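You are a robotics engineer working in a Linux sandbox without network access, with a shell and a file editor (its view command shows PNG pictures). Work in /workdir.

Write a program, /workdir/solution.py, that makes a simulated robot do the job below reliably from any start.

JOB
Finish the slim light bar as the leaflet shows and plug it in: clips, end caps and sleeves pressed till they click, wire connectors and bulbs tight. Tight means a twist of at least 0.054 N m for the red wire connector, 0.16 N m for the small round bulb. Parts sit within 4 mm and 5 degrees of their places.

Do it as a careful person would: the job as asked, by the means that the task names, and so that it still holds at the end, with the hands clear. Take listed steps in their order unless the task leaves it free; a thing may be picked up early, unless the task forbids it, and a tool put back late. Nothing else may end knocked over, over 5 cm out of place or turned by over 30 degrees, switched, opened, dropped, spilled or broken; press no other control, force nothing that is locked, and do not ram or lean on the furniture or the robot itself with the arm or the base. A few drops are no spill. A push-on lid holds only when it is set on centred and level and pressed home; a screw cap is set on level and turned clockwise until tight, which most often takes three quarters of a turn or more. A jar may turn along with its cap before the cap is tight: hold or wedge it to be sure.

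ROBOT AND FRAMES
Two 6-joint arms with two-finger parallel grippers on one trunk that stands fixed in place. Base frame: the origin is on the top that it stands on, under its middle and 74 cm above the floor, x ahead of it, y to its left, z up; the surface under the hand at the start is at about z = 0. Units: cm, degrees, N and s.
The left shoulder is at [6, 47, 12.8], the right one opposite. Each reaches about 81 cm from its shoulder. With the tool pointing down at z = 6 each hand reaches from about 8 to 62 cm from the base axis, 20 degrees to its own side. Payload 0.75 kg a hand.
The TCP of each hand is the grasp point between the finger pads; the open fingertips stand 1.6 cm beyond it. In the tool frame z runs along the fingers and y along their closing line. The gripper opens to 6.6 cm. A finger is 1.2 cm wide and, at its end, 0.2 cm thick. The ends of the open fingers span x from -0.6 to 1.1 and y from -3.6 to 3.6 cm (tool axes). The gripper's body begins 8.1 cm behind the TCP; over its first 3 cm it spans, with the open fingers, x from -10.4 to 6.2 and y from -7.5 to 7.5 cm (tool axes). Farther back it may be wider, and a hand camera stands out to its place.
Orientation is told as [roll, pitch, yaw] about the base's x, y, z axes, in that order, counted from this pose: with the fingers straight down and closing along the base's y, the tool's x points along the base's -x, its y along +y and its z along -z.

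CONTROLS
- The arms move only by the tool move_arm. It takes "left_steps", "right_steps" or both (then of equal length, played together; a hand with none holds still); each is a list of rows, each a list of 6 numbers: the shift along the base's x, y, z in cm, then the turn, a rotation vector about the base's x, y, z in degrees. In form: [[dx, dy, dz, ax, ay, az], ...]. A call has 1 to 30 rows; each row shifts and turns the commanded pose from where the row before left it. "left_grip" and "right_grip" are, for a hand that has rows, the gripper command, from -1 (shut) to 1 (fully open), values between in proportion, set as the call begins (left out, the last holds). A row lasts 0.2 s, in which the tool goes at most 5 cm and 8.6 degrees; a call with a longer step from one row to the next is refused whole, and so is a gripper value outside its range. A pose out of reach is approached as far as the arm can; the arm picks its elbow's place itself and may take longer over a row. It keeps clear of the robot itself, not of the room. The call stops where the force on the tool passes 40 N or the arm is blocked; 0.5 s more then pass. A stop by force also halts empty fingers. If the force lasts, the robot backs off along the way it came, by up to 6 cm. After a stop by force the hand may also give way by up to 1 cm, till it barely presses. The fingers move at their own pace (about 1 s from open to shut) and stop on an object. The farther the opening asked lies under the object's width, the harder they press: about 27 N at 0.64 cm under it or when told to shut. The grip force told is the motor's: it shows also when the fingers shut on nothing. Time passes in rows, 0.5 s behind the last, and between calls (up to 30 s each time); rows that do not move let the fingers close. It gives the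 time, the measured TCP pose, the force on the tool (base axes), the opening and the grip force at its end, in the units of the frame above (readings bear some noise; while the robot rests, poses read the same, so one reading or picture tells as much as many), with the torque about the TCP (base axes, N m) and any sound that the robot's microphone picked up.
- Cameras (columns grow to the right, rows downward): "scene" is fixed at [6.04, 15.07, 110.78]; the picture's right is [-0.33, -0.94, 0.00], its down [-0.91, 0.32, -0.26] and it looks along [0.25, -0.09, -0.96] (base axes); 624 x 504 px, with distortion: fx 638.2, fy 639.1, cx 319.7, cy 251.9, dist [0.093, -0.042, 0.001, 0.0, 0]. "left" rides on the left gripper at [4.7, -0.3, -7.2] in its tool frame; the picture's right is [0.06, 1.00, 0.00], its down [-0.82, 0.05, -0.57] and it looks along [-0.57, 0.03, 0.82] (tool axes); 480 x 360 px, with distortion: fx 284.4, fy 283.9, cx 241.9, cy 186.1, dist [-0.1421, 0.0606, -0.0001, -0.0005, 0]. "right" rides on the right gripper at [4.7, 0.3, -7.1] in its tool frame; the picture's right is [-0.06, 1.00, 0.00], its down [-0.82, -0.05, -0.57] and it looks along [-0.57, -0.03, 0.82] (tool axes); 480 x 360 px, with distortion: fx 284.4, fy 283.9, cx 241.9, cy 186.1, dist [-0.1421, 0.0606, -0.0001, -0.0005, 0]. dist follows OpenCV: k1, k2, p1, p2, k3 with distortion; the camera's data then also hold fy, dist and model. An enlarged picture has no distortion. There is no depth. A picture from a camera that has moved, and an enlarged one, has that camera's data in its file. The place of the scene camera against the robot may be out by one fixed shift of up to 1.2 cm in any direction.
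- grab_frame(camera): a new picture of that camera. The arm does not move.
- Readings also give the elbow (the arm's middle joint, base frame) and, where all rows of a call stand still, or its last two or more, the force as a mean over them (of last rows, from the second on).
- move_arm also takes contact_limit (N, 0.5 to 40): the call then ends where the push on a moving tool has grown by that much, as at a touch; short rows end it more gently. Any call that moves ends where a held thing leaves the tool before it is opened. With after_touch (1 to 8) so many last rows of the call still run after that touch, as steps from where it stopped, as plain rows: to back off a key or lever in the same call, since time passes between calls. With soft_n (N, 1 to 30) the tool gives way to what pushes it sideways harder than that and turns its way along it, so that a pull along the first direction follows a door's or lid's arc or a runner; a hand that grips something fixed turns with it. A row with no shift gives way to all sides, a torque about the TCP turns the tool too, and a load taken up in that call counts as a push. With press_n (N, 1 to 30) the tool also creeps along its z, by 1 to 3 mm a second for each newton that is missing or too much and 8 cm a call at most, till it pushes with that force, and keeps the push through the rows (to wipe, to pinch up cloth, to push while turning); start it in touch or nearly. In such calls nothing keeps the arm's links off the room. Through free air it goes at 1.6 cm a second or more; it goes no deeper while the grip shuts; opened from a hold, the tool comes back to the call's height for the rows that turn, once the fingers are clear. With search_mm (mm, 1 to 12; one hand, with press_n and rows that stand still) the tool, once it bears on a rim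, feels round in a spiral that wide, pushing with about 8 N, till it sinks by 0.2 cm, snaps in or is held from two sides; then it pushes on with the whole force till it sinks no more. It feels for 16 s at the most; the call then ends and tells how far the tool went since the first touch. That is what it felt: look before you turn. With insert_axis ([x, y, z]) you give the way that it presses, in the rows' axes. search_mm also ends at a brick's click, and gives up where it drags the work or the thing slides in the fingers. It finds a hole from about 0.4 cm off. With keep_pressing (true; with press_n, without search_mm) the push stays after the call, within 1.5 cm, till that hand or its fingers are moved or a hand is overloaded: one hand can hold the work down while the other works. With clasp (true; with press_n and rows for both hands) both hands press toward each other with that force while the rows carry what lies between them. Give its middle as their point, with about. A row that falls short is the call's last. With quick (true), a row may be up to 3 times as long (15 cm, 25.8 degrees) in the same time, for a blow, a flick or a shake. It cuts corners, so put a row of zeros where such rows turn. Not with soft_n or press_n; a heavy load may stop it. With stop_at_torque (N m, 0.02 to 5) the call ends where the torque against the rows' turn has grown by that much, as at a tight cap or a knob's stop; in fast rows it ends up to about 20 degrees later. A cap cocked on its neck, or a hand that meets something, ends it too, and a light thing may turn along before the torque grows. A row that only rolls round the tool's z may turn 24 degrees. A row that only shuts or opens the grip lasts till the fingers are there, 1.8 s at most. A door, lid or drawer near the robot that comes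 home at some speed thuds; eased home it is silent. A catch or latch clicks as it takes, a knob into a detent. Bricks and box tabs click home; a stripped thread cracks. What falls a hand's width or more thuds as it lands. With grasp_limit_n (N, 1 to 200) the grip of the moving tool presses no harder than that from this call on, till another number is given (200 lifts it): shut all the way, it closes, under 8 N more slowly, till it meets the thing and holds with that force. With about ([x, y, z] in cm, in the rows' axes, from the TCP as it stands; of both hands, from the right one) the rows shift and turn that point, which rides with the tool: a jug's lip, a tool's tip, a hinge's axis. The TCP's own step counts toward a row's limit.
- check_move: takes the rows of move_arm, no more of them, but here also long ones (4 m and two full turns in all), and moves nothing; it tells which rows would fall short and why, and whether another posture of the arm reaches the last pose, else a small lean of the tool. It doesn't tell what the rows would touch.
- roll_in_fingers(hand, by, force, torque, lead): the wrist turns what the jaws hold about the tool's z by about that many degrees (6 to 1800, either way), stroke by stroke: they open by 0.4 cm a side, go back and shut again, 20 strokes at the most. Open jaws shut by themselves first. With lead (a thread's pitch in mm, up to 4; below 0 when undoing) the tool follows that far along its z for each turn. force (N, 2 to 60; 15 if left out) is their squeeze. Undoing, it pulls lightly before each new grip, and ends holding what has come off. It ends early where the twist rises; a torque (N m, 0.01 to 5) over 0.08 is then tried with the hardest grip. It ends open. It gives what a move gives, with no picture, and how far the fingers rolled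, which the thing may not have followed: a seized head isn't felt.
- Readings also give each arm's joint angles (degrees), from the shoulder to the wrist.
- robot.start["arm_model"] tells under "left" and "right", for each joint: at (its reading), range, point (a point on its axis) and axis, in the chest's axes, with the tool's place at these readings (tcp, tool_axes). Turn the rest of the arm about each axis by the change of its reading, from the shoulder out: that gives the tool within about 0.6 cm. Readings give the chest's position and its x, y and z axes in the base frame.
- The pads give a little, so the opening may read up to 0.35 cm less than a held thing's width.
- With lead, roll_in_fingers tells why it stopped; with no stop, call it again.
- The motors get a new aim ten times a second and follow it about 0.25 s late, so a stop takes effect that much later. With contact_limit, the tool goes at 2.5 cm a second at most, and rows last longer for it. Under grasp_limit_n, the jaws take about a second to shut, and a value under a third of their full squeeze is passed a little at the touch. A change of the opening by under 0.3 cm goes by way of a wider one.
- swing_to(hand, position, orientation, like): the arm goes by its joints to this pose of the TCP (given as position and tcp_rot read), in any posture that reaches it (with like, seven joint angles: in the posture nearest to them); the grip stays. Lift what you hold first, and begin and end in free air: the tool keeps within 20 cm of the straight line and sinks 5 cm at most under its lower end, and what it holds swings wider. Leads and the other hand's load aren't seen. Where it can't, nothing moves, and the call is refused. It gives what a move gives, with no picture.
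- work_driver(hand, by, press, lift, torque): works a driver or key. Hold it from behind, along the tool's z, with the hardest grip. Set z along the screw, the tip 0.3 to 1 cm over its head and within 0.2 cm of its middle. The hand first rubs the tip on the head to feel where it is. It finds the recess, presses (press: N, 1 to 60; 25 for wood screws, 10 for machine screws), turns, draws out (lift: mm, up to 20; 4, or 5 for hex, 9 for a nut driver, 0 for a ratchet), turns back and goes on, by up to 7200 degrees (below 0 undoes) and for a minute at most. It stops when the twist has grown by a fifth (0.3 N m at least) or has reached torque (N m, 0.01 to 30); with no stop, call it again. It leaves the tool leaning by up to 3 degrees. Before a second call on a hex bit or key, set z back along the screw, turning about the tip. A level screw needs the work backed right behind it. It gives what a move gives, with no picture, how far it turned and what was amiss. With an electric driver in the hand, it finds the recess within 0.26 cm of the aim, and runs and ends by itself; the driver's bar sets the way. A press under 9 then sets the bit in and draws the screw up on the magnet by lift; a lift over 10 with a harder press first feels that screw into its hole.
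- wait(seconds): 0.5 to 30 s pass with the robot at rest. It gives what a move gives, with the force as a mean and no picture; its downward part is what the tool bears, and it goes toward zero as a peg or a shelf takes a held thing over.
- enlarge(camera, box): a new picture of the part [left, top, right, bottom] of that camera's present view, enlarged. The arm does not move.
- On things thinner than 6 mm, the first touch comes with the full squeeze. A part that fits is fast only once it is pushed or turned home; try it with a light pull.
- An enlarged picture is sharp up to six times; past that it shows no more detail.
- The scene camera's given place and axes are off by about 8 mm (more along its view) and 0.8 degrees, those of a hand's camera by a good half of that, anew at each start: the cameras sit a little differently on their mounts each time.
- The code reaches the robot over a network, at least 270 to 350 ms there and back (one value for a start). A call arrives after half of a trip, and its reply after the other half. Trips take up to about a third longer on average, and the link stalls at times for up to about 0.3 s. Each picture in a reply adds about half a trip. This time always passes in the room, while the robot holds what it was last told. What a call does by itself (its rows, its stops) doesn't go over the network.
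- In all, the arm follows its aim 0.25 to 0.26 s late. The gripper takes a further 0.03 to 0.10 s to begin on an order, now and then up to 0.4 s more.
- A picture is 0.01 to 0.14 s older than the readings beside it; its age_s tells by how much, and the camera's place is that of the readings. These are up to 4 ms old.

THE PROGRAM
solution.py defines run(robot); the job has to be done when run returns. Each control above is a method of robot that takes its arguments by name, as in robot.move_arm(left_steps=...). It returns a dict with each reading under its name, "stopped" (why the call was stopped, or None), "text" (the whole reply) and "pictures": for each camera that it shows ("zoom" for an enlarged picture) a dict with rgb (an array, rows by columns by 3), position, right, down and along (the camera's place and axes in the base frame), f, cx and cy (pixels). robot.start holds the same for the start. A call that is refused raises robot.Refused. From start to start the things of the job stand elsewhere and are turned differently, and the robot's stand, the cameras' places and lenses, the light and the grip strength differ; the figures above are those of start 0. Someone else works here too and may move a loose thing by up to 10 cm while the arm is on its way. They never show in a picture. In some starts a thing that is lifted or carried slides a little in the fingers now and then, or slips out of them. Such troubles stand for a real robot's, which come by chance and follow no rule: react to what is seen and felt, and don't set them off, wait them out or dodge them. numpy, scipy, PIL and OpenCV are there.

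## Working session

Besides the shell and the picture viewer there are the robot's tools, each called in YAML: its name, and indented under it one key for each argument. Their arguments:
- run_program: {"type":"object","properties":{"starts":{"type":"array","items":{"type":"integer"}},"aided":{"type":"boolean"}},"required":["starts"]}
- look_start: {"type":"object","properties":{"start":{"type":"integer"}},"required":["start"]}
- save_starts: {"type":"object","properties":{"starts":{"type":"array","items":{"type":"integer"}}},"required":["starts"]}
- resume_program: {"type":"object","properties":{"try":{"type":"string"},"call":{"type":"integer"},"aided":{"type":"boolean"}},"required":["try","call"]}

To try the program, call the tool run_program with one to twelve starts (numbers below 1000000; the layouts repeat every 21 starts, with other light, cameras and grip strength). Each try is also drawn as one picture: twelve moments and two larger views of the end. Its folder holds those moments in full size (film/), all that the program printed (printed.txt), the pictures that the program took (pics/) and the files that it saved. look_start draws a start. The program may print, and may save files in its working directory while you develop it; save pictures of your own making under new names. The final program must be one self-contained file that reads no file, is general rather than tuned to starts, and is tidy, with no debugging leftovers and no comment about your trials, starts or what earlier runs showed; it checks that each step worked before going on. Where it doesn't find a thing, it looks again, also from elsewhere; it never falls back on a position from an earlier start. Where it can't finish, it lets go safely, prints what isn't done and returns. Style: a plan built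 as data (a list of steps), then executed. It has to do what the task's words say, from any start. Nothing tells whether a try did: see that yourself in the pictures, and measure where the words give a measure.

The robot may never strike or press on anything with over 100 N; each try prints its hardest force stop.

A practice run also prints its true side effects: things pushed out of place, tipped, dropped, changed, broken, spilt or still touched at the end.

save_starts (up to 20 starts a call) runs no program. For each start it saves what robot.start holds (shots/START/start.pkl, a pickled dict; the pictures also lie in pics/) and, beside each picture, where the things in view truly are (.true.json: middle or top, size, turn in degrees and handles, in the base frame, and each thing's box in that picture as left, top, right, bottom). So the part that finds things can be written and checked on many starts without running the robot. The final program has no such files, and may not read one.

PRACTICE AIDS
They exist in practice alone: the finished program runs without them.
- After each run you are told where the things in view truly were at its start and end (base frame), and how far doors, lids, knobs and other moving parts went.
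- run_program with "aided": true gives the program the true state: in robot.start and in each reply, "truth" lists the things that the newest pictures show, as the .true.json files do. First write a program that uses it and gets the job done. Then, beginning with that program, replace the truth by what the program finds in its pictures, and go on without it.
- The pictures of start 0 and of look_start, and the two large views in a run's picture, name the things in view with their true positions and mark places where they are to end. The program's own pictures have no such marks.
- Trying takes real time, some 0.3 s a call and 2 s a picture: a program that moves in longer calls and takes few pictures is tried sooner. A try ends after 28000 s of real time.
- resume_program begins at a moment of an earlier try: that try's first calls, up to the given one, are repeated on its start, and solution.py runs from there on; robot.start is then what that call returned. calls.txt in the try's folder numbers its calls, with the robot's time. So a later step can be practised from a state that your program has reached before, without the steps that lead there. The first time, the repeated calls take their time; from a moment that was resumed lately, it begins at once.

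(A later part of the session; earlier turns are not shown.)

View /workdir/runs/068_start233/film.png

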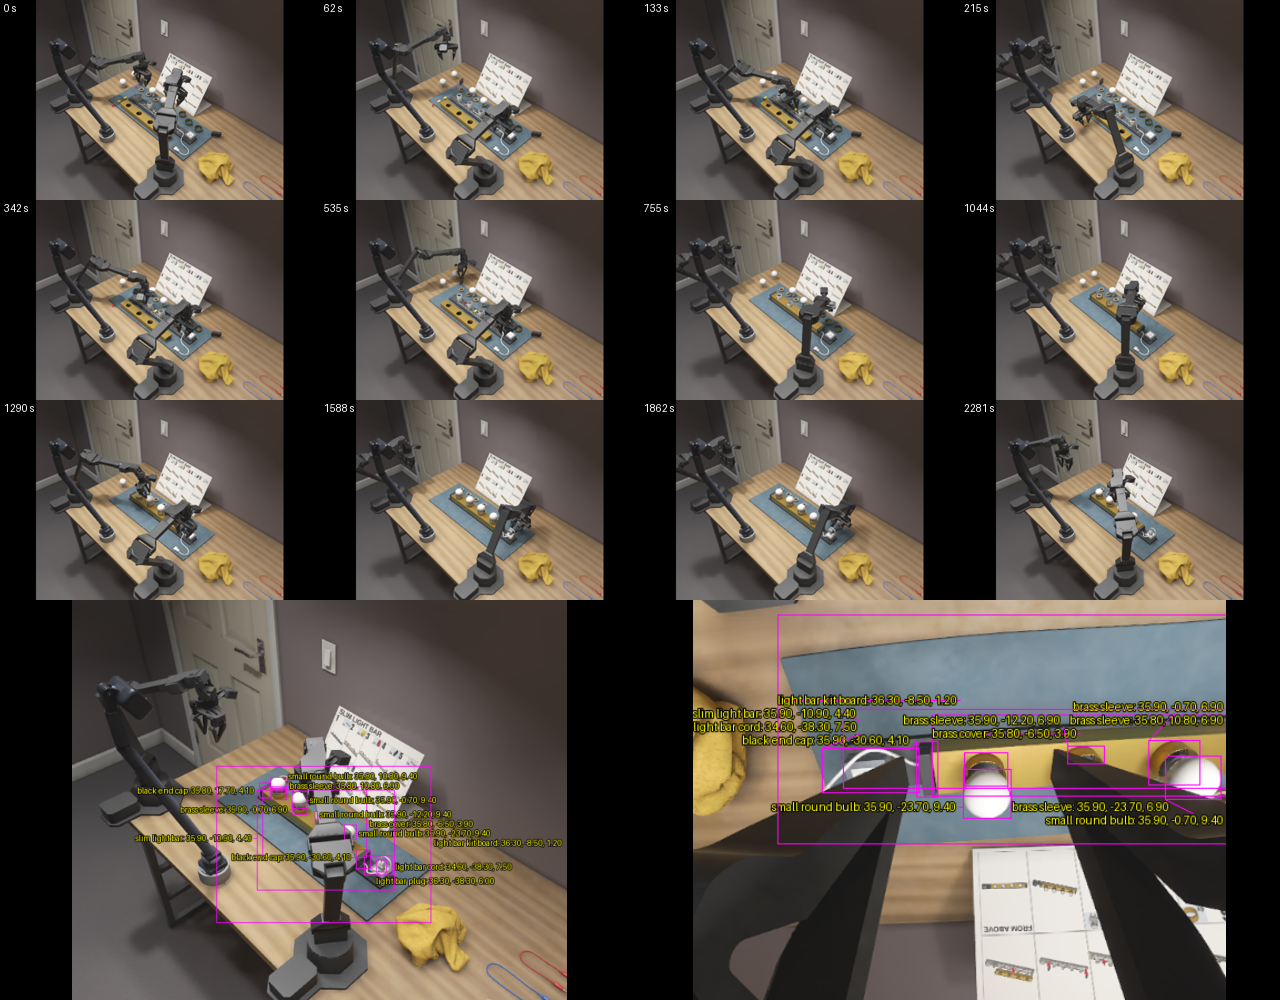

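```bash
cd /workdir; cmp solution.py dev/bak9/solution.py && echo same; wc solution.py; ls runs | tail -8
```

```text
same
 1987 12091 99811 solution.py
067_start80
067_start81
067_start82
068_start203
068_start209
068_start220
068_start233
tmp
```

run_program:
  starts: [243,257,265,284,300,302]

```text
start 243: the program ran to its end; ended at 1988 s after 869 calls; force stops 0; side effects: none; picture: runs/069_start243/film.png
truly, at the start (base frame, cm): brass cover middle [17.7, 10.1, 2.5], turned -67.0 degrees; yellow cord clip middle [22.3, 47.3, 1.0], turned -175.0 degrees; red wire connector middle [18.0, 37.6, 1.2], turned -61.0 degrees; black end cap middle [38.0, 41.2, 2.7], turned -140.0 degrees; yellow cord clip middle [30.3, 36.0, 1.9], turned -90.0 degrees; red wire connector middle [33.2, 40.1, 2.1], turned -20.0 degrees; black end cap middle [60.4, -36.4, 1.8], turned 110.0 degrees; brass sleeve middle [47.0, 2.0, 2.0], turned 84.0 degrees; small round bulb middle [53.2, 38.3, 4.0], turned -78.0 degrees; brass sleeve middle [45.8, -5.2, 2.0], turned -90.0 degrees; small round bulb middle [45.8, 27.3, 4.9], turned -90.0 degrees; brass sleeve middle [45.8, -13.5, 2.0], turned -90.0 degrees; small round bulb middle [45.8, 19.0, 4.9], turned -90.0 degrees; brass sleeve middle [44.4, -31.1, 2.0], turned 170.0 degrees; small round bulb middle [49.0, 10.9, 4.9], turned 42.0 degrees; light bar plug middle [23.6, -22.9, 1.7], turned 180.0 degrees
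truly, at the end (base frame, cm): brass cover middle [35.8, 8.8, 3.9], turned -90.0 degrees; black end cap middle [35.8, 32.8, 4.1], turned -90.0 degrees; black end cap middle [35.8, -15.5, 4.1], turned -90.0 degrees; brass sleeve middle [35.8, 25.9, 6.9], turned -66.0 degrees; small round bulb middle [35.8, 25.9, 9.4], turned 139.0 degrees; brass sleeve middle [35.8, 14.4, 6.9], turned -75.0 degrees; small round bulb middle [35.8, -8.6, 9.4], turned -120.0 degrees; brass sleeve middle [35.8, 2.9, 6.9], turned -61.0 degrees; small round bulb middle [35.8, 2.9, 9.4], turned -134.0 degrees; brass sleeve middle [35.8, -8.6, 6.9], turned -162.0 degrees; small round bulb middle [35.8, 14.4, 9.4], turned 28.0 degrees; light bar plug middle [36.3, -23.2, 6.0], turned 90.0 degrees; light bar cord middle [35.0, -23.3, 7.3]; yellow t-shirt middle [30.0, -47.8, 3.5], its own corners (two of the hem, then the upper outer ends) [[27.4, -43.6, 0.1], [31.1, -47.6, 0.1], [27.3, -59.1, 0.1], [26.4, -50.8, 0.1]], the middle of its top edge [27.9, -51.0, 5.8], 16% lying open; light bar kit board middle [36.3, 6.6, 1.2], turned -90.0 degrees; slim light bar middle [35.8, 4.2, 4.4], turned -90.0 degrees
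Tight: the connector at 12 cm along the bar, at 0.17 N m.
Tight: the connector at -12 cm along the bar, at 0.13 N m.
Mishap: the left arm did not finish a move: stopped in row 9 (left hand): the held thing left the tool; the commanded pose is now the measured one.
Tight: the bulb at -17 cm along the bar, at 0.45 N m.
Tight: the bulb at -6 cm along the bar, at 0.33 N m.
Tight: the bulb at 6 cm along the bar, at 0.34 N m.
Mishap: the bulb is not where it was.
Tight: the bulb at 17 cm along the bar, at 0.45 N m.
Mishap: the plug did not go home.
The light bar is assembled and plugged in.

start 257: the program ran to its end; ended at 1918 s after 843 calls; force stops 0; side effects: none; picture: runs/069_start257/film.png
truly, at the start (base frame, cm): brass cover middle [19.0, -1.0, 2.5], turned -102.0 degrees; yellow cord clip middle [26.5, 27.5, 1.9], turned 99.0 degrees; red wire connector middle [16.2, 27.5, 1.2], turned 57.0 degrees; black end cap middle [37.8, 32.9, 2.7], turned 125.0 degrees; yellow cord clip middle [35.5, 27.6, 1.9], turned 25.0 degrees; red wire connector middle [49.2, 41.2, 1.2], turned 81.0 degrees; black end cap middle [53.4, -37.4, 2.3], turned 132.0 degrees; brass sleeve middle [45.8, -6.9, 2.0], turned -90.0 degrees; small round bulb middle [67.7, 23.2, 4.0], turned -109.0 degrees; brass sleeve middle [47.9, -15.3, 2.0], turned 8.0 degrees; small round bulb middle [52.5, 25.7, 4.0], turned 0.0 degrees; brass sleeve middle [45.8, -23.5, 2.0], turned -90.0 degrees; small round bulb middle [45.8, 9.0, 4.9], turned -90.0 degrees; brass sleeve middle [46.0, -30.2, 2.0], turned -11.0 degrees; small round bulb middle [45.8, 0.7, 4.9], turned -90.0 degrees; light bar plug middle [23.6, -32.9, 1.7], turned 180.0 degrees
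truly, at the end (base frame, cm): brass cover middle [35.8, -1.5, 3.9], turned -90.0 degrees; black end cap middle [35.7, 22.7, 4.1], turned 90.0 degrees; black end cap middle [35.7, -25.6, 4.1], turned -90.0 degrees; brass sleeve middle [35.7, -18.7, 6.9], turned -135.0 degrees; small round bulb middle [35.7, 15.8, 9.4], turned -152.0 degrees; brass sleeve middle [35.7, 15.8, 6.9], turned -6.0 degrees; small round bulb middle [35.7, 4.3, 9.4], turned -29.0 degrees; brass sleeve middle [35.7, -7.2, 6.9], turned -61.0 degrees; small round bulb middle [35.7, -7.2, 9.4], turned -119.0 degrees; brass sleeve middle [35.7, 4.3, 6.9], turned 4.0 degrees; small round bulb middle [35.7, -18.7, 9.4], turned -103.0 degrees; light bar plug middle [36.2, -33.3, 6.0], turned 91.0 degrees; light bar cord middle [34.6, -33.4, 6.8]; slim light bar middle [35.7, -5.9, 4.4], turned -90.0 degrees; light bar kit board middle [36.3, -3.5, 1.2], turned -90.0 degrees; yellow t-shirt middle [30.0, -57.8, 3.5], its own corners (two of the hem, then the upper outer ends) [[27.4, -53.6, 0.1], [31.1, -57.6, 0.1], [27.3, -69.1, 0.1], [26.4, -60.8, 0.1]], the middle of its top edge [27.9, -61.0, 5.8], 16% lying open
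Tight: the connector at 12 cm along the bar, at 0.08 N m.
Tight: the connector at -12 cm along the bar, at 0.14 N m.
Mishap: the cover did not go home.
Tight: the bulb at -17 cm along the bar, at 0.29 N m.
Tight: the bulb at -6 cm along the bar, at 0.26 N m.
Tight: the bulb at 6 cm along the bar, at 0.33 N m.
Tight: the bulb at 17 cm along the bar, at 0.34 N m.
Not done: a latch let go and was not heard to take again.

start 265: the program ran to its end; ended at 1778 s after 800 calls; force stops 1, the hardest at 42 N; side effects: none; picture: runs/069_start265/film.png
truly, at the start (base frame, cm): brass cover middle [25.8, -1.5, 2.7], turned -90.0 degrees; yellow cord clip middle [14.2, 27.4, 1.0], turned 56.0 degrees; red wire connector middle [19.9, 22.4, 1.2], turned 137.0 degrees; black end cap middle [21.6, 42.4, 1.8], turned -44.0 degrees; yellow cord clip middle [33.8, 29.1, 1.9], turned 2.0 degrees; red wire connector middle [52.9, 30.4, 1.2], turned -115.0 degrees; black end cap middle [53.2, -31.1, 2.3], turned 140.0 degrees; brass sleeve middle [44.4, -8.3, 2.0], turned -100.0 degrees; small round bulb middle [47.6, 13.2, 4.9], turned 93.0 degrees; brass sleeve middle [45.8, -15.2, 2.0], turned -90.0 degrees; small round bulb middle [39.3, 40.6, 4.0], turned 125.0 degrees; brass sleeve middle [45.8, -23.5, 2.0], turned -90.0 degrees; small round bulb middle [54.5, 37.6, 4.0], turned 116.0 degrees; brass sleeve middle [45.8, -31.8, 2.0], turned -90.0 degrees; small round bulb middle [44.0, 3.3, 4.9], turned 104.0 degrees; light bar plug middle [23.6, -32.9, 1.7], turned 180.0 degrees
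truly, at the end (base frame, cm): brass cover middle [35.8, -1.5, 3.9], turned -90.0 degrees; black end cap middle [35.7, 22.7, 4.1], turned -90.0 degrees; black end cap middle [35.7, -25.6, 4.1], turned -90.0 degrees; brass sleeve middle [35.7, -18.7, 6.9], turned -84.0 degrees; small round bulb middle [35.7, 15.8, 9.4], turned 93.0 degrees; brass sleeve middle [35.7, 4.3, 6.9], turned -75.0 degrees; small round bulb middle [35.7, 4.3, 9.4], turned 79.0 degrees; brass sleeve middle [35.7, 15.8, 6.9], turned -135.0 degrees; small round bulb middle [35.7, -7.2, 9.4], turned 56.0 degrees; brass sleeve middle [35.7, -7.2, 6.9], turned -58.0 degrees; small round bulb middle [35.7, -18.7, 9.4], turned 104.0 degrees; light bar plug middle [36.1, -33.3, 6.0], turned 91.0 degrees; light bar cord middle [34.7, -33.3, 7.3]; slim light bar middle [35.7, -5.9, 4.4], turned -90.0 degrees; light bar kit board middle [36.3, -3.5, 1.2], turned -90.0 degrees; yellow t-shirt middle [30.0, -57.8, 3.5], its own corners (two of the hem, then the upper outer ends) [[27.4, -53.6, 0.1], [31.1, -57.6, 0.1], [27.3, -69.1, 0.1], [26.4, -60.8, 0.1]], the middle of its top edge [27.9, -61.0, 5.8], 16% lying open
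Tight: the connector at 12 cm along the bar, at 0.21 N m.
Tight: the connector at -12 cm along the bar, at 0.20 N m.
Tight: the bulb at -17 cm along the bar, at 0.40 N m.
Tight: the bulb at -6 cm along the bar, at 0.32 N m.
Tight: the bulb at 6 cm along the bar, at 0.39 N m.
Tight: the bulb at 17 cm along the bar, at 0.41 N m.
Mishap: the plug lies badly in the fingers.
The light bar is assembled and plugged in.

start 284: the program ran to its end; ended at 1592 s after 708 calls; force stops 0; side effects: none; picture: runs/069_start284/film.png
truly, at the start (base frame, cm): brass cover middle [17.8, 8.3, 2.5], turned 67.0 degrees; black end cap middle [38.5, 39.8, 2.7], turned 179.0 degrees; yellow cord clip middle [35.2, 37.9, 1.9], turned 18.0 degrees; red wire connector middle [36.2, 46.2, 1.2], turned -15.0 degrees; black end cap middle [56.2, -24.3, 1.8], turned 106.0 degrees; brass sleeve middle [43.4, 1.9, 2.0], turned 5.0 degrees; small round bulb middle [47.2, 30.9, 4.9], turned 45.0 degrees; brass sleeve middle [45.8, -5.2, 2.0], turned -90.0 degrees; small round bulb middle [39.3, 55.0, 4.0], turned -172.0 degrees; brass sleeve middle [45.8, -13.5, 2.0], turned -90.0 degrees; small round bulb middle [45.8, 19.0, 4.9], turned -90.0 degrees; brass sleeve middle [45.8, -21.8, 2.0], turned -90.0 degrees; small round bulb middle [45.8, 10.7, 4.9], turned -90.0 degrees; light bar plug middle [23.6, -22.9, 1.7], turned 180.0 degrees; light bar cord middle [29.2, -24.4, 1.6]; light bar kit board middle [36.3, 6.5, 1.2], turned -90.0 degrees
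truly, at the end (base frame, cm): brass cover middle [35.7, 8.6, 3.9], turned 90.0 degrees; black end cap middle [35.7, 32.7, 4.1], turned -90.0 degrees; black end cap middle [35.7, -15.6, 4.1], turned 90.0 degrees; brass sleeve middle [35.7, 25.8, 6.9], turned 124.0 degrees; small round bulb middle [35.7, 25.8, 9.4], turned 30.0 degrees; brass sleeve middle [35.7, 14.3, 6.9], turned -90.0 degrees; small round bulb middle [35.7, -8.7, 9.4], turned 101.0 degrees; brass sleeve middle [35.7, -8.7, 6.9], turned -76.0 degrees; small round bulb middle [35.7, 2.8, 9.4], turned -134.0 degrees; brass sleeve middle [35.7, 2.8, 6.9], turned -60.0 degrees; small round bulb middle [35.7, 14.3, 9.4], turned -104.0 degrees; light bar plug middle [36.2, -23.3, 6.0], turned 90.0 degrees; light bar cord middle [34.7, -23.4, 7.2]; yellow t-shirt middle [30.0, -47.8, 3.5], its own corners (two of the hem, then the upper outer ends) [[27.3, -43.6, 0.1], [31.0, -47.6, 0.1], [27.3, -59.1, 0.1], [26.4, -50.8, 0.1]], the middle of its top edge [27.9, -51.0, 5.8], 16% lying open; light bar kit board middle [36.3, 6.5, 1.2], turned -90.0 degrees; slim light bar middle [35.7, 4.2, 4.4], turned -90.0 degrees
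Mishap: the left arm did not finish a move: left hand out of reach, approached as far as the arm can.
Tight: the connector at 12 cm along the bar, at 0.14 N m.
Tight: the connector at -12 cm along the bar, at 0.17 N m.
Tight: the bulb at -17 cm along the bar, at 0.31 N m.
Tight: the bulb at -6 cm along the bar, at 0.30 N m.
Tight: the bulb at 6 cm along the bar, at 0.27 N m.
Tight: the bulb at 17 cm along the bar, at 0.52 N m.
The light bar is assembled and plugged in.

start 300: the program ran to its end; ended at 1726 s after 755 calls; force stops 0; side effects: none; picture: runs/069_start300/film.png
truly, at the start (base frame, cm): brass cover middle [25.8, -1.5, 2.7], turned -90.0 degrees; yellow cord clip middle [24.8, 26.0, 1.9], turned -90.0 degrees; red wire connector middle [15.5, 31.2, 1.2], turned 38.0 degrees; black end cap middle [30.0, 37.5, 0.8], turned -62.0 degrees; yellow cord clip middle [30.3, 26.0, 1.9], turned -90.0 degrees; red wire connector middle [37.4, 35.8, 1.2], turned 163.0 degrees; black end cap middle [48.3, -40.9, 2.7], turned 176.0 degrees; brass sleeve middle [50.0, -9.4, 2.0], turned 176.0 degrees; small round bulb middle [53.1, 34.3, 4.0], turned 142.0 degrees; brass sleeve middle [47.6, -17.3, 2.0], turned -79.0 degrees; small round bulb middle [49.2, 17.7, 4.9], turned 52.0 degrees; brass sleeve middle [46.9, -24.5, 2.0], turned 11.0 degrees; small round bulb middle [45.8, 9.0, 4.9], turned -90.0 degrees; brass sleeve middle [46.6, -33.2, 2.0], turned 106.0 degrees; small round bulb middle [45.8, 0.7, 4.9], turned -90.0 degrees; light bar plug middle [23.6, -32.9, 1.7], turned 180.0 degrees
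truly, at the end (base frame, cm): brass cover middle [35.7, -1.5, 3.9], turned -90.0 degrees; black end cap middle [35.7, -25.6, 4.1], turned -90.0 degrees; black end cap middle [35.7, 22.7, 4.1], turned -90.0 degrees; brass sleeve middle [35.7, -18.7, 6.9], turned 175.0 degrees; brass sleeve middle [35.7, -7.2, 6.9], turned -64.0 degrees; small round bulb middle [35.7, 4.3, 9.4], turned 37.0 degrees; brass sleeve middle [35.7, 15.8, 6.9], turned 71.0 degrees; small round bulb middle [35.7, 15.8, 9.4], turned -75.0 degrees; brass sleeve middle [35.7, 4.3, 6.9], turned 151.0 degrees; small round bulb middle [35.7, -18.7, 9.4], turned -90.0 degrees; light bar plug middle [36.2, -33.3, 6.0], turned 91.0 degrees; light bar cord middle [34.6, -33.4, 7.2]; slim light bar middle [35.7, -5.9, 4.4], turned -90.0 degrees; light bar kit board middle [36.3, -3.5, 1.2], turned -90.0 degrees; yellow t-shirt middle [30.0, -57.8, 3.5], its own corners (two of the hem, then the upper outer ends) [[27.3, -53.6, 0.1], [31.0, -57.6, 0.1], [27.3, -69.1, 0.1], [26.4, -60.8, 0.1]], the middle of its top edge [27.9, -61.0, 5.8], 16% lying open
Tight: the connector at 12 cm along the bar, at 0.16 N m.
Tight: the connector at -12 cm along the bar, at 0.14 N m.
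Tight: the bulb at -17 cm along the bar, at 0.43 N m.
Tight: the bulb at -6 cm along the bar, at 0.32 N m.
Tight: the bulb at 6 cm along the bar, at 0.42 N m.
Tight: the bulb at 17 cm along the bar, at 0.39 N m.
The light bar is assembled and plugged in.

start 302: the program ran to its end; ended at 2204 s after 965 calls; force stops 1, the hardest at 40 N; side effects: none; picture: runs/069_start302/film.png
truly, at the start (base frame, cm): brass cover middle [14.3, 7.4, 1.8], turned 90.0 degrees; yellow cord clip middle [24.6, 36.3, 1.0], turned 172.0 degrees; red wire connector middle [19.4, 34.7, 1.2], turned -44.0 degrees; black end cap middle [60.1, 29.7, 1.8], turned 41.0 degrees; yellow cord clip middle [33.6, 28.0, 1.9], turned -176.0 degrees; black end cap middle [53.8, -32.6, 2.3], turned -87.0 degrees; brass sleeve middle [46.8, -7.5, 2.0], turned -59.0 degrees; small round bulb middle [25.1, 17.6, 4.9], turned -32.0 degrees; brass sleeve middle [45.8, -15.2, 2.0], turned -90.0 degrees; small round bulb middle [45.8, 17.3, 4.9], turned -90.0 degrees; brass sleeve middle [45.8, -23.5, 2.0], turned -90.0 degrees; small round bulb middle [45.8, 9.0, 4.9], turned -90.0 degrees; brass sleeve middle [45.8, -31.8, 2.0], turned -90.0 degrees; small round bulb middle [45.8, 0.7, 4.9], turned -90.0 degrees; light bar plug middle [23.6, -32.9, 1.7], turned 180.0 degrees; slim light bar middle [35.8, -5.9, 4.4], turned -90.0 degrees
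truly, at the end (base frame, cm): brass cover middle [35.8, -1.4, 3.9], turned 90.0 degrees; black end cap middle [35.8, 22.7, 4.1], turned -90.0 degrees; black end cap middle [35.8, -25.6, 4.1], turned -91.0 degrees; brass sleeve middle [35.8, -18.7, 6.9], turned -90.0 degrees; small round bulb middle [35.8, -7.2, 9.4], turned -33.0 degrees; brass sleeve middle [35.8, -7.2, 6.9], turned -89.0 degrees; small round bulb middle [35.8, 4.3, 9.4], turned -132.0 degrees; brass sleeve middle [35.8, 15.8, 6.9], turned -122.0 degrees; small round bulb middle [35.8, 15.8, 9.4], turned -75.0 degrees; brass sleeve middle [35.8, 4.3, 6.9], turned -43.0 degrees; small round bulb middle [35.8, -18.7, 9.4], turned -90.0 degrees; light bar plug middle [36.3, -33.3, 6.0], turned 90.0 degrees; light bar cord middle [34.9, -33.4, 7.3]; slim light bar middle [35.8, -5.9, 4.4], turned -90.0 degrees; light bar kit board middle [36.3, -3.5, 1.2], turned -90.0 degrees
Mishap: the clip is not where it was.
Tight: the connector at 12 cm along the bar, at 0.11 N m.
Tight: the connector at -12 cm along the bar, at 0.15 N m.
Mishap: the cover did not go home.
Mishap: the cover did not go home.
Tight: the bulb at -17 cm along the bar, at 0.45 N m.
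Tight: the bulb at -6 cm along the bar, at 0.47 N m.
Tight: the bulb at 6 cm along the bar, at 0.31 N m.
Tight: the bulb at 17 cm along the bar, at 0.46 N m.
The light bar is assembled and plugged in.
```

```bash
cd /workdir; cat runs/069_start257/printed.txt; ls runs/069_start257 runs/069_start257/film; grep -n -i -E "click|snap|sound|thud|heard" runs/069_start257/calls.txt | head -80; head -5 runs/069_start257/calls.txt; grep -n "latch" solution.py
```

```text
Tight: the connector at 12 cm along the bar, at 0.08 N m.
Tight: the connector at -12 cm along the bar, at 0.14 N m.
Mishap: the cover did not go home.
Tight: the bulb at -17 cm along the bar, at 0.29 N m.
Tight: the bulb at -6 cm along the bar, at 0.26 N m.
Tight: the bulb at 6 cm along the bar, at 0.33 N m.
Tight: the bulb at 17 cm along the bar, at 0.34 N m.
Not done: a latch let go and was not heard to take again.
runs/069_start257:
calls.txt
film
film.png
pics
printed.txt
solution.py

runs/069_start257/film:
00_0s.png
01_45s.png
02_135s.png
03_194s.png
04_312s.png
05_441s.png
06_683s.png
07_948s.png
08_1167s.png
09_1366s.png
10_1684s.png
11_1918s.png
1 4.5 s move_arm
2 8.6 s move_arm
3 8.9 s grab_frame
4 12.2 s move_arm
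5 12.6 s grab_frame
794:        self.clicked = False  # whether the last sound was that of a latch that took
795:        self.latches = 0  # how many were heard to take, less those heard to let go
808:            self.latches += 1 if self.clicked else -1
1558:        self.unheard = 0  # latches that were pressed again without a click
1743:        Steered all the way down, it would press on an end cap from the side and unlatch it.
1748:            if length(step_to(arm.held, goal)[3:5]) > 1.8 or self.open_latches() > 0:
1775:        """Pushes on past the click and opens the fingers; again and harder if the latch lets go at that."""
1784:        raise Trouble(f"the {arm.part.kind.name} does not stay latched")
1798:            if step.kind is COVER and self.open_latches() > 0:
1802:    def latching(self):
1805:    def open_latches(self):
1806:        return len(self.latching()) - self.unheard - sum(arm.latches for arm in self.arms)
1830:    def mend_latches(self, place):
1831:        """Presses on the parts around a place till each latch that was heard to let go has taken again."""
1832:        parts = sorted(self.latching(), key=lambda part: (part.kind is CLIP, length(part.middle - place)))
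1834:            if self.open_latches() > 0 and part.state == "fitted":
1836:        self.unheard += self.open_latches()
1961:                if self.open_latches():
1962:                    self.attempt(self.mend_latches, step.place)
1985:        print("Not done: a latch let go and was not heard to take again.")
```

View /workdir/runs/069_start300/film.png

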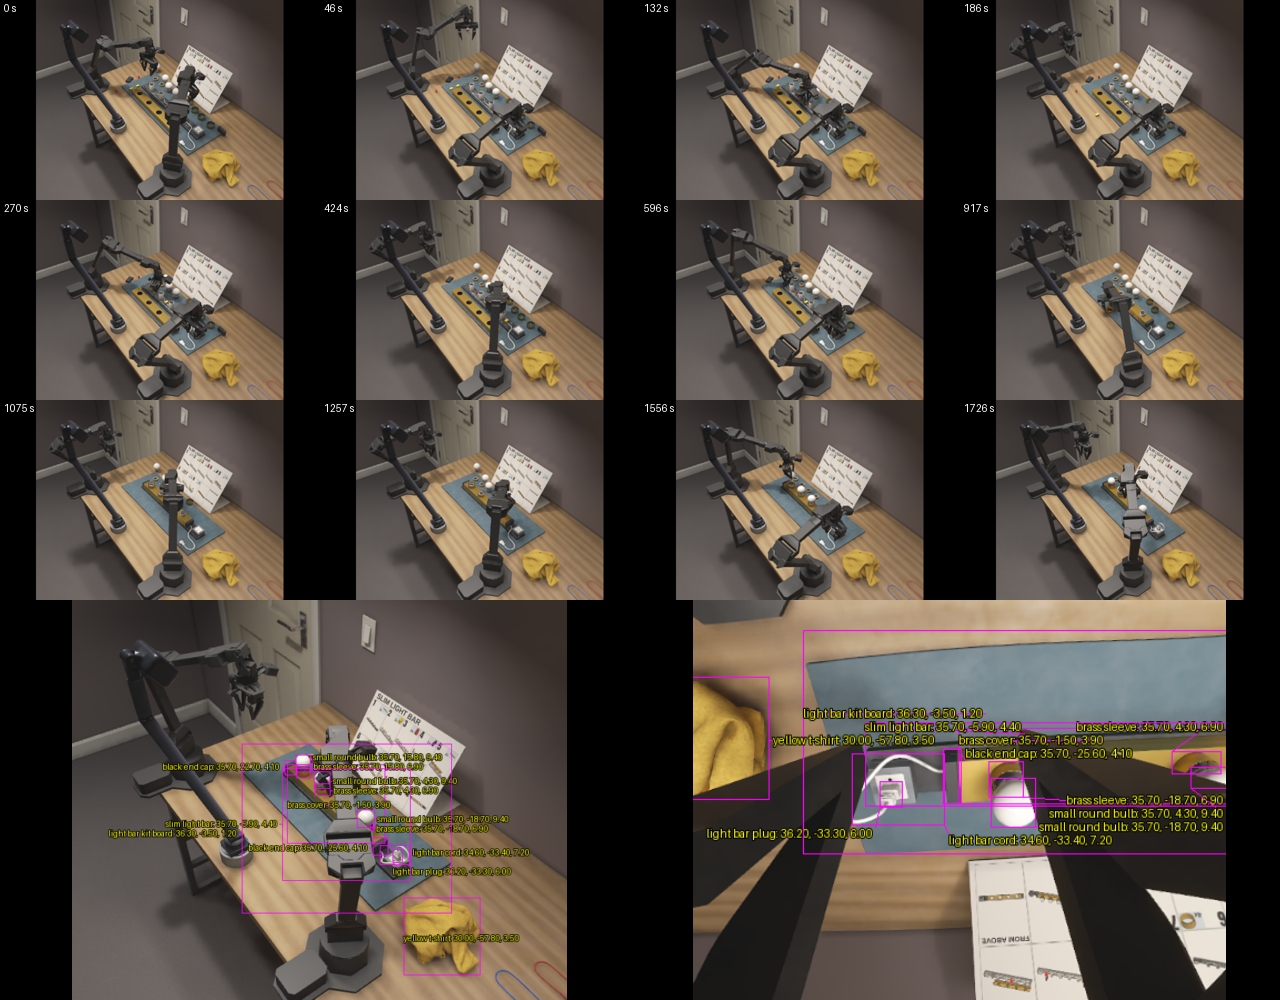

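View /workdir/runs/069_start257/film.png

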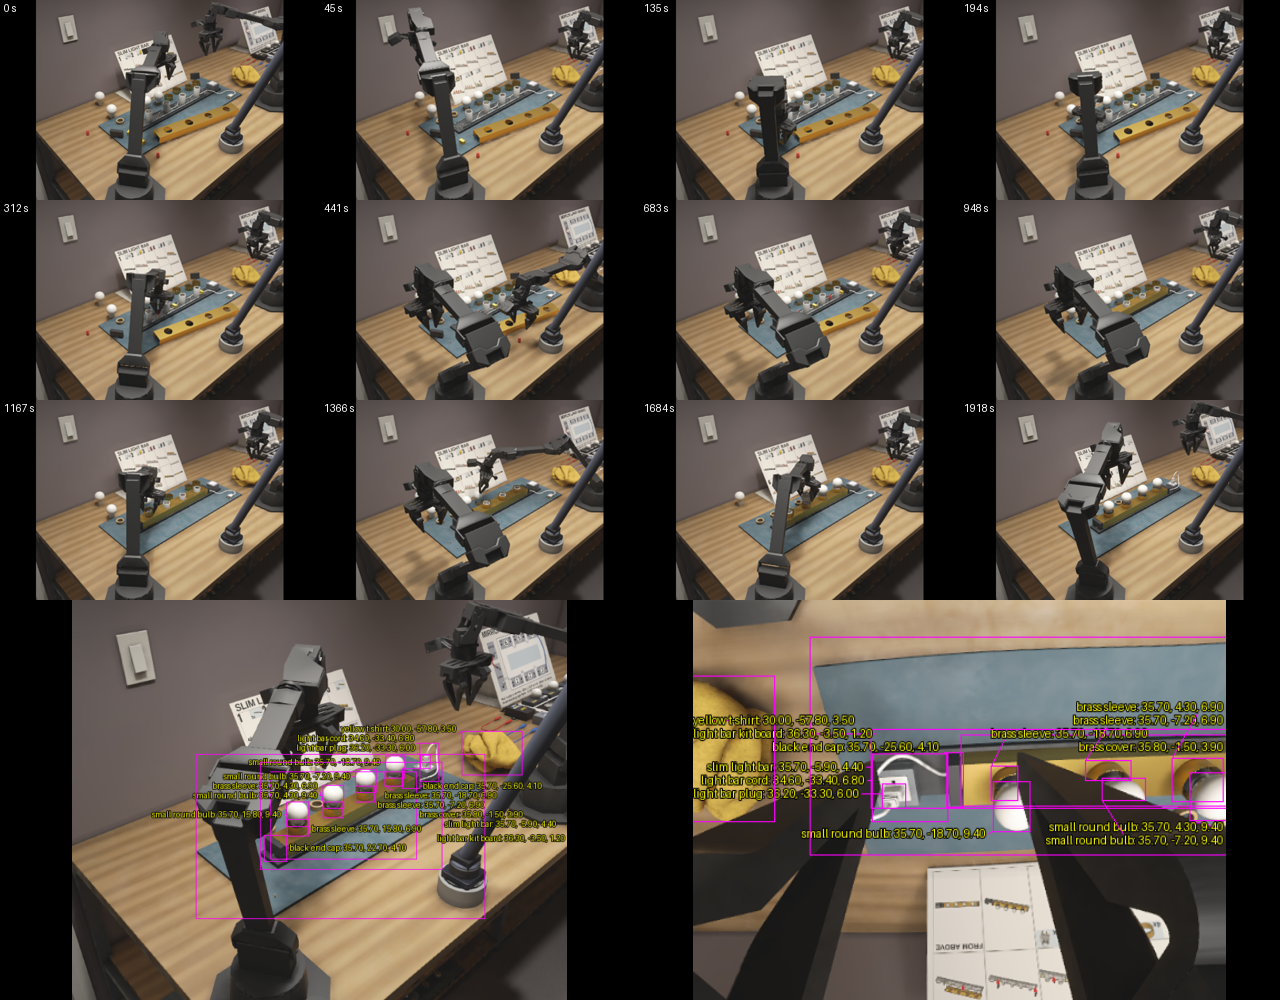

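```bash
cd /workdir; sed -n 785,830p solution.py; sed -n 1700,1987p solution.py
```

```text
        self.sign = 1 if side == "left" else -1
        self.linkage = Linkage(robot.start["arm_model"][side], np.array(robot.start["chest position"]))
        self.told_mount = inverse(read_pose(robot.start, side)) @ Picture(robot.start["pictures"][side]).told
        self.calibration = None
        self.tints = None
        self.part, self.hold = None, None  # what the fingers hold, and its pose in the tool's frame
        self.clearness = 0  # how well the last picture showed that
        self.taken = None  # the tool's pose when it was gripped
        self.shunned = []  # poses of the tool at which a grasp has failed
        self.clicked = False  # whether the last sound was that of a latch that took
        self.latches = 0  # how many were heard to take, less those heard to let go
        self.take(robot.start)
        self.find_aim()

    def take(self, reply):
        self.q = self.linkage.joints(read_pose(reply, self.side))
        self.gap = reply[self.side + "_finger_gap"]
        self.force = np.array(reply.get(self.side + "_mean force", reply[self.side + "_force"]))
        self.reply = self.listen(reply)

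    def listen(self, reply):
        for sound in re.findall("snap|click|pop", str(reply.get("heard"))):
            self.clicked = sound != "pop"
            self.latches += 1 if self.clicked else -1
        return reply

    @property
    def tool(self):
        return self.calibration.tool(self.q)

    @property
    def held(self):
        return self.tool @ self.hold

    def joints(self, tool):
        return np.clip(self.calibration.joints(tool), Linkage.LOWER + 1, Linkage.UPPER - 1)

    def sag(self, q):
        """How far the joints' commands lie from their readings to bear the arm's weight."""
        angles = np.radians([q[1] + Linkage.CRANK, q[1] + q[2], q[3], q[4]])
        (upper, fore, roll, pitch), (_, fore_up, roll_up, pitch_up) = np.sin(angles), np.cos(angles)
        return np.array([0, -1.1 * upper - 0.68 * fore, -0.34 * fore, 2 * fore * roll * pitch,
                         -fore_up * pitch - fore * roll_up * pitch_up, 0])

    def play(self, q):
        """How far friction keeps each joint behind its command."""
        """Picks up the part that is most easily brought to the step's place, and gives the arm that holds it."""
        kind = step.kind
        for _ in range(4):
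            self.seek(kind)
            routes = {part: self.route(part, step) for part in self.table.of(kind, "loose")}
            if not routes:
                raise Trouble(f"no {kind.name} was found")
            on_the_spot = [part for part in routes if length((part.middle - step.place)[:2]) <= kind.radius + 1]
            part = min(on_the_spot or routes, key=lambda part: routes[part].cost)
            first = routes[part]
            if not first.arm:
                self.make_way(part, step)
                continue
            self.take(part, first)
            if not first.after:
                return first.arm
            self.put_down(first.arm, spins(kind, first.end))
        raise Trouble(f"the {kind.name} could not be brought to its place")

    def press_home(self, arm, step, goal):
        """Sinks the part bit by bit and pushes harder only when it stalls. Tells whether it got home."""
        level, arm.clicked = 0, False
        for _ in range(20):
            before = arm.held[2, 3] - goal[2, 3]
            arm.push(shifted(goal, (before - np.clip(before, 0.15, 0.55)) * Z) @ inverse(arm.hold), step.pushes[level])
            if step.clicks and arm.clicked:
                return True
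            self.feel(arm)
            miss = step_to(arm.held, goal)
            if length(miss[:2]) > 0.7 or length(miss[3:5]) > 8:
                return False
            if miss[2] < 0.05 * step.pushes[level] and not step.clicks:
                return True
            if before - miss[2] < 0.15 or miss[2] < 0.15:
                level += 1
                on_rim = miss[2] > max(step.entry - 0.25, 0.35)
                if level == len(step.pushes) or on_rim and step.pushes[level] > 9:
                    return False
        return False

    def set_on(self, arm, step, goal):
        """Leads the cover in between the end caps and lets it slide down from there. Tells whether it got home.

        Steered all the way down, it would press on an end cap from the side and unlatch it.
        """
        for height in (step.entry - 1.1, 1.9, 0.6):
            arm.push(shifted(goal, height * Z) @ inverse(arm.hold), 0)
            self.feel(arm)
            if length(step_to(arm.held, goal)[3:5]) > 1.8 or self.open_latches() > 0:
                return False
            hold, arm.hold = arm.hold, inverse(arm.tool) @ goal
            arm.grip(Arm.OPEN)
            frame = self.settled(arm, goal)
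            if covers(frame):
                return True
            arm.follow(arm.line(frame @ inverse(hold), 0.5))
            arm.grip(0)
            arm.hold, arm.clearness = hold, 1
            self.feel(arm)
            arm.follow(arm.line(shifted(goal, (frame - goal)[2, 3] * Z + 0.4 * Z) @ inverse(arm.hold), 0.25))
            self.feel(arm)
        return False

    def settled(self, arm, goal):
        """Where the cover has come to rest: at home, or caught on the rails or the sockets."""
        picture = self.observe(arm)
        picture.screens = moved(fingers(arm.gap), inverse(arm.calibration.mount()))
        fits = [fit_model([(picture, picture.camera)], COVER.model, shifted(goal, height * Z),
                          np.diag([0.15, 0.1, 0.35, 1, 2, 0.3]), self.table.model(), count=1) for height in (0, 1, 2.2)]
        fit = max(fits, key=lambda fit: fit.quality)
        if fit.quality < 0.4:
            raise Trouble("the cover is not seen on the bar")
        return fit.frame

    def confirm(self, arm, goal):
        """Pushes on past the click and opens the fingers; again and harder if the latch lets go at that."""
        tool = goal @ inverse(arm.hold)
        for force in (6, 9, 14, 18):
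            arm.grip(0)
            arm.push(shifted(tool, -0.15 * Z), force)
            arm.grip(min(arm.gap + 1.2, Arm.OPEN))
            if arm.clicked:
                return
            arm.follow(arm.line(shifted(tool, 0.1 * Z), 0.2))  # the push may have slid the fingers down
        raise Trouble(f"the {arm.part.kind.name} does not stay latched")

    def insert(self, arm, step):
        for _ in range(4):
            goal = self.poise(arm, spins(step.kind, pose(step.place)), step.entry + 0.3)
            if (self.set_on if step.kind is COVER else self.press_home)(arm, step, goal):
                if step.clicks:
                    self.confirm(arm, goal)
                self.fitted = {other: part for other, part in self.fitted.items() if part is not arm.part}
                self.fitted[step] = arm.part
                self.release(arm, "fitted", goal)
                return
            arm.follow(arm.line(shifted(goal, (step.entry + 1.5) * Z) @ inverse(arm.hold), 0.5))
            self.feel(arm)
            if step.kind is COVER and self.open_latches() > 0:
                break
        raise Trouble(f"the {step.kind.name} did not go home")

    def latching(self):
        return [part for step, part in self.fitted.items() if step.clicks and part.state == "fitted"]

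    def open_latches(self):
        return len(self.latching()) - self.unheard - sum(arm.latches for arm in self.arms)

    def press_on(self, part, force):
        """Presses a fitted part with the shut fingertips, if they can get at it and it is still at its place."""
        seat, spot = part.frame, (2.45 * (part.kind is SLEEVE), 0, part.kind.points[:, 2].max())
        tips = Grasp(pose(spot, DOWN) @ pose((-PAD_X, 0, -FINGER[0, 2] - 0.4)), 0)
        stop = Stop(Relief(self.table.model([part])), [turned(seat, yaw * Z) for yaw in range(0, 360, 30)], 2)
        arm = min(self.arms, key=lambda arm: stop.easiest(arm, tips)[0])
        cost, frame = stop.easiest(arm, tips)
        if cost == math.inf:
            return
        tool = frame @ tips.frame
        self.travel(arm, within_reach(arm, backed(tool, 4)), Arm.OPEN)
        self.sight(arm, part)
        if length(part.middle - carry(seat, part.kind.middle)) > 0.6:
            part.state = "loose"
            return
        part.frame = seat
        arm.follow(arm.line(backed(tool, 1), 0.5), gap=0)
        self.observe(arm)
        arm.follow(arm.line(tool, 0.5))
        arm.push(backed(tool, -0.5), force)
        arm.follow(arm.line(backed(tool, 2), 0.5))

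    def mend_latches(self, place):
        """Presses on the parts around a place till each latch that was heard to let go has taken again."""
        parts = sorted(self.latching(), key=lambda part: (part.kind is CLIP, length(part.middle - place)))
        for force, part in product((6, 12, 18), parts):
            if self.open_latches() > 0 and part.state == "fitted":
                self.press_on(part, force)
        self.unheard += self.open_latches()

    def gauge(self, arm, part, step):
        """How far a threaded part has sunk below its place. If it is not seen there, it is lost."""
        picture, start = self.observe(arm), pose(step.place)
        fit = fit_model([(picture, picture.camera)], part.kind.model, shifted(start, -step.thread.pitch * Z),
                        np.diag([0.03, 0.03, 0.4, 0.5, 0.5, 0.01]), self.table.model([part]), count=1)
        if fit.quality < 0.3:
            part.state = "lost"
            raise Trouble(f"the {part.kind.name} is not at its place")
        return start[2, 3] - fit.frame[2, 3]

    def tighten(self, part, step, fresh):
        """Screws a part down: a fresh one in long strokes, then in nudges till it bears the twist asked for."""
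        thread, (_, touch, width, depth) = step.thread, step.kind.grips[0]
        opening = min(width + 1, Arm.OPEN)

        def grasp_pose(arm, angle):
            tool = pose(step.place + touch + (depth - thread.pitch * np.clip(angle / 360, 0, 2)) * Z, DOWN)
            return turned(tool, Z * (arm.calibration.joints(tool)[5] + Arm.STROKE))
        arm = min(self.arms, key=lambda arm: max(65 - arm.joints(grasp_pose(arm, 0))[2], 0)
                  + length(arm.tool[:3, 3] - step.place) / 20)
        self.travel(arm, backed(grasp_pose(arm, 0), 4.5), opening)
        sunk = self.gauge(arm, part, step)
        angle, run = (0, thread.run) if fresh else (360 * sunk / thread.pitch, 0)
        arm.follow(arm.line(backed(grasp_pose(arm, angle), 2.8), 0.5))
        self.observe(arm)
        twists = [0, 0]
        for stroke in range(7):
            if stroke:
                arm.grip(opening)
                arm.roll(grasp_pose(arm, angle), -Arm.STROKE, quick=True)
            arm.follow(arm.line(grasp_pose(arm, angle), 0.5))
            arm.grip(0, thread.squeeze)
            firm = arm.gap
            if abs(firm - width) > 0.4:
                break
            while arm.q[5] < Arm.STROKE - 12 and arm.gap > firm - 0.17:
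                by = min(max(run - angle, 12), Arm.STROKE - arm.q[5])
                angle += by
                arm.roll(grasp_pose(arm, angle), arm.q[5] + by, 7 if angle < 360 else 3)
                twists.append(arm.twist() - Arm.FRICTION if angle > run - 1 else 0)
                if np.mean(twists[-3:]) > thread.torque and angle > run + 20:
                    self.let_go(arm)
                    if self.gauge(arm, part, step) < thread.pitch:
                        raise Trouble(f"the {step.kind.name} jammed before it was down")
                    part.frame = pose(np.subtract(step.place, 2 * thread.pitch * Z))
                    print(f"Tight: {step}, at {max(twists):.2f} N m.")
                    return
        raise Trouble(f"the {step.kind.name} did not get tight")

    def put_back(self, arm):
        """Lays the held part down where it was taken, also if it cannot be made out in the fingers."""
        try:
            self.put_down(arm, [arm.part.frame])
        except Trouble:
            if arm.gap > 0.5:
                self.travel(arm, shifted(arm.taken, 3 * Z))
                arm.follow(arm.line(shifted(arm.taken, 0.2 * Z), 0.5))
                self.release(arm, "lost", arm.part.frame)

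    def recover(self):
        """Frees the hands after a mishap."""
        for arm in self.arms if self.table else []:
            with suppress(Trouble):
                if arm.part:
                    arm.grip(0)
                    if arm.gap > 0.5:
                        self.put_back(arm)
            with suppress(Trouble):
                if arm.part:
                    self.release(arm, "lost")
                elif arm.tool[2, 3] < 16:
                    self.let_go(arm)

    def in_place(self, step):
        return step in self.fitted and self.fitted[step].state == "fitted"

    def undone(self, plan):
        return [step for step in plan if step not in self.finished or not self.in_place(step)]

    def perform(self, step, failures):
        self.finished.discard(step)
        if step.kind is COVER or failures > 1:
            self.take_stock()
        for part in self.table.of(COVER, "loose") if step.kind is COVER else []:
            if covers(part.frame):  # it slid home when it left the fingers
                self.fitted[step], part.state, part.frame = part, "fitted", pose(step.place)
        fresh = not self.in_place(step)
        if fresh:
            for part in self.in_the_way(step.kind, pose(step.place), 0.3 + min(failures, 2)):
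                self.put_aside(part)
            self.insert(self.fetch(step), step)
        if step.thread:
            self.tighten(self.fitted[step], step, fresh)
        self.finished.add(step)

    def attempt(self, action, *arguments):
        """Tells what went wrong, if anything did, once the hands are free again."""
        try:
            action(*arguments)
        except (Trouble, ValueError) as trouble:
            print(f"Mishap: {trouble}.")
            self.recover()
            return Trouble(trouble)

    def prepare(self):
        """Finds the bar, if need be from other places, and then every part."""
        for views in (VIEWS, self.other_views(), self.other_views()):
            trouble = self.attempt(self.survey, views)
            if not trouble:
                break
        else:
            raise trouble
        for kind in KINDS:
            self.attempt(self.seek, kind)

    def execute(self, plan):
        """Always works on the first step that is not done, or has come undone."""
        tries = dict.fromkeys(plan, 0)
        while self.undone(plan):
            step = self.undone(plan)[0]
            trouble = self.attempt(self.perform, step, tries[step])
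            tries[step] += 1
            for _ in range(3):
                if self.open_latches():
                    self.attempt(self.mend_latches, step.place)
            if step in self.undone(plan) and tries[step] >= 8:
                raise trouble or Trouble(f"the {step.kind.name} does not stay at its place")
            if not trouble:
                for arm in self.arms:
                    arm.shunned = []

    def withdraw(self):
        for arm in self.arms * 2 if self.table else []:
            self.attempt(self.park, arm, REST)


def run(robot):
    worker = Worker(robot)
    try:
        worker.prepare()
        worker.execute(PLAN)
    except Trouble as trouble:
        print(f"Stopped: {trouble}.")
    worker.withdraw()
    for step in worker.undone(PLAN):
        print(f"Not done: {step}.")
    if worker.unheard > 0:
        print("Not done: a latch let go and was not heard to take again.")
    elif not worker.undone(PLAN):
        print("The light bar is assembled and plugged in.")
```

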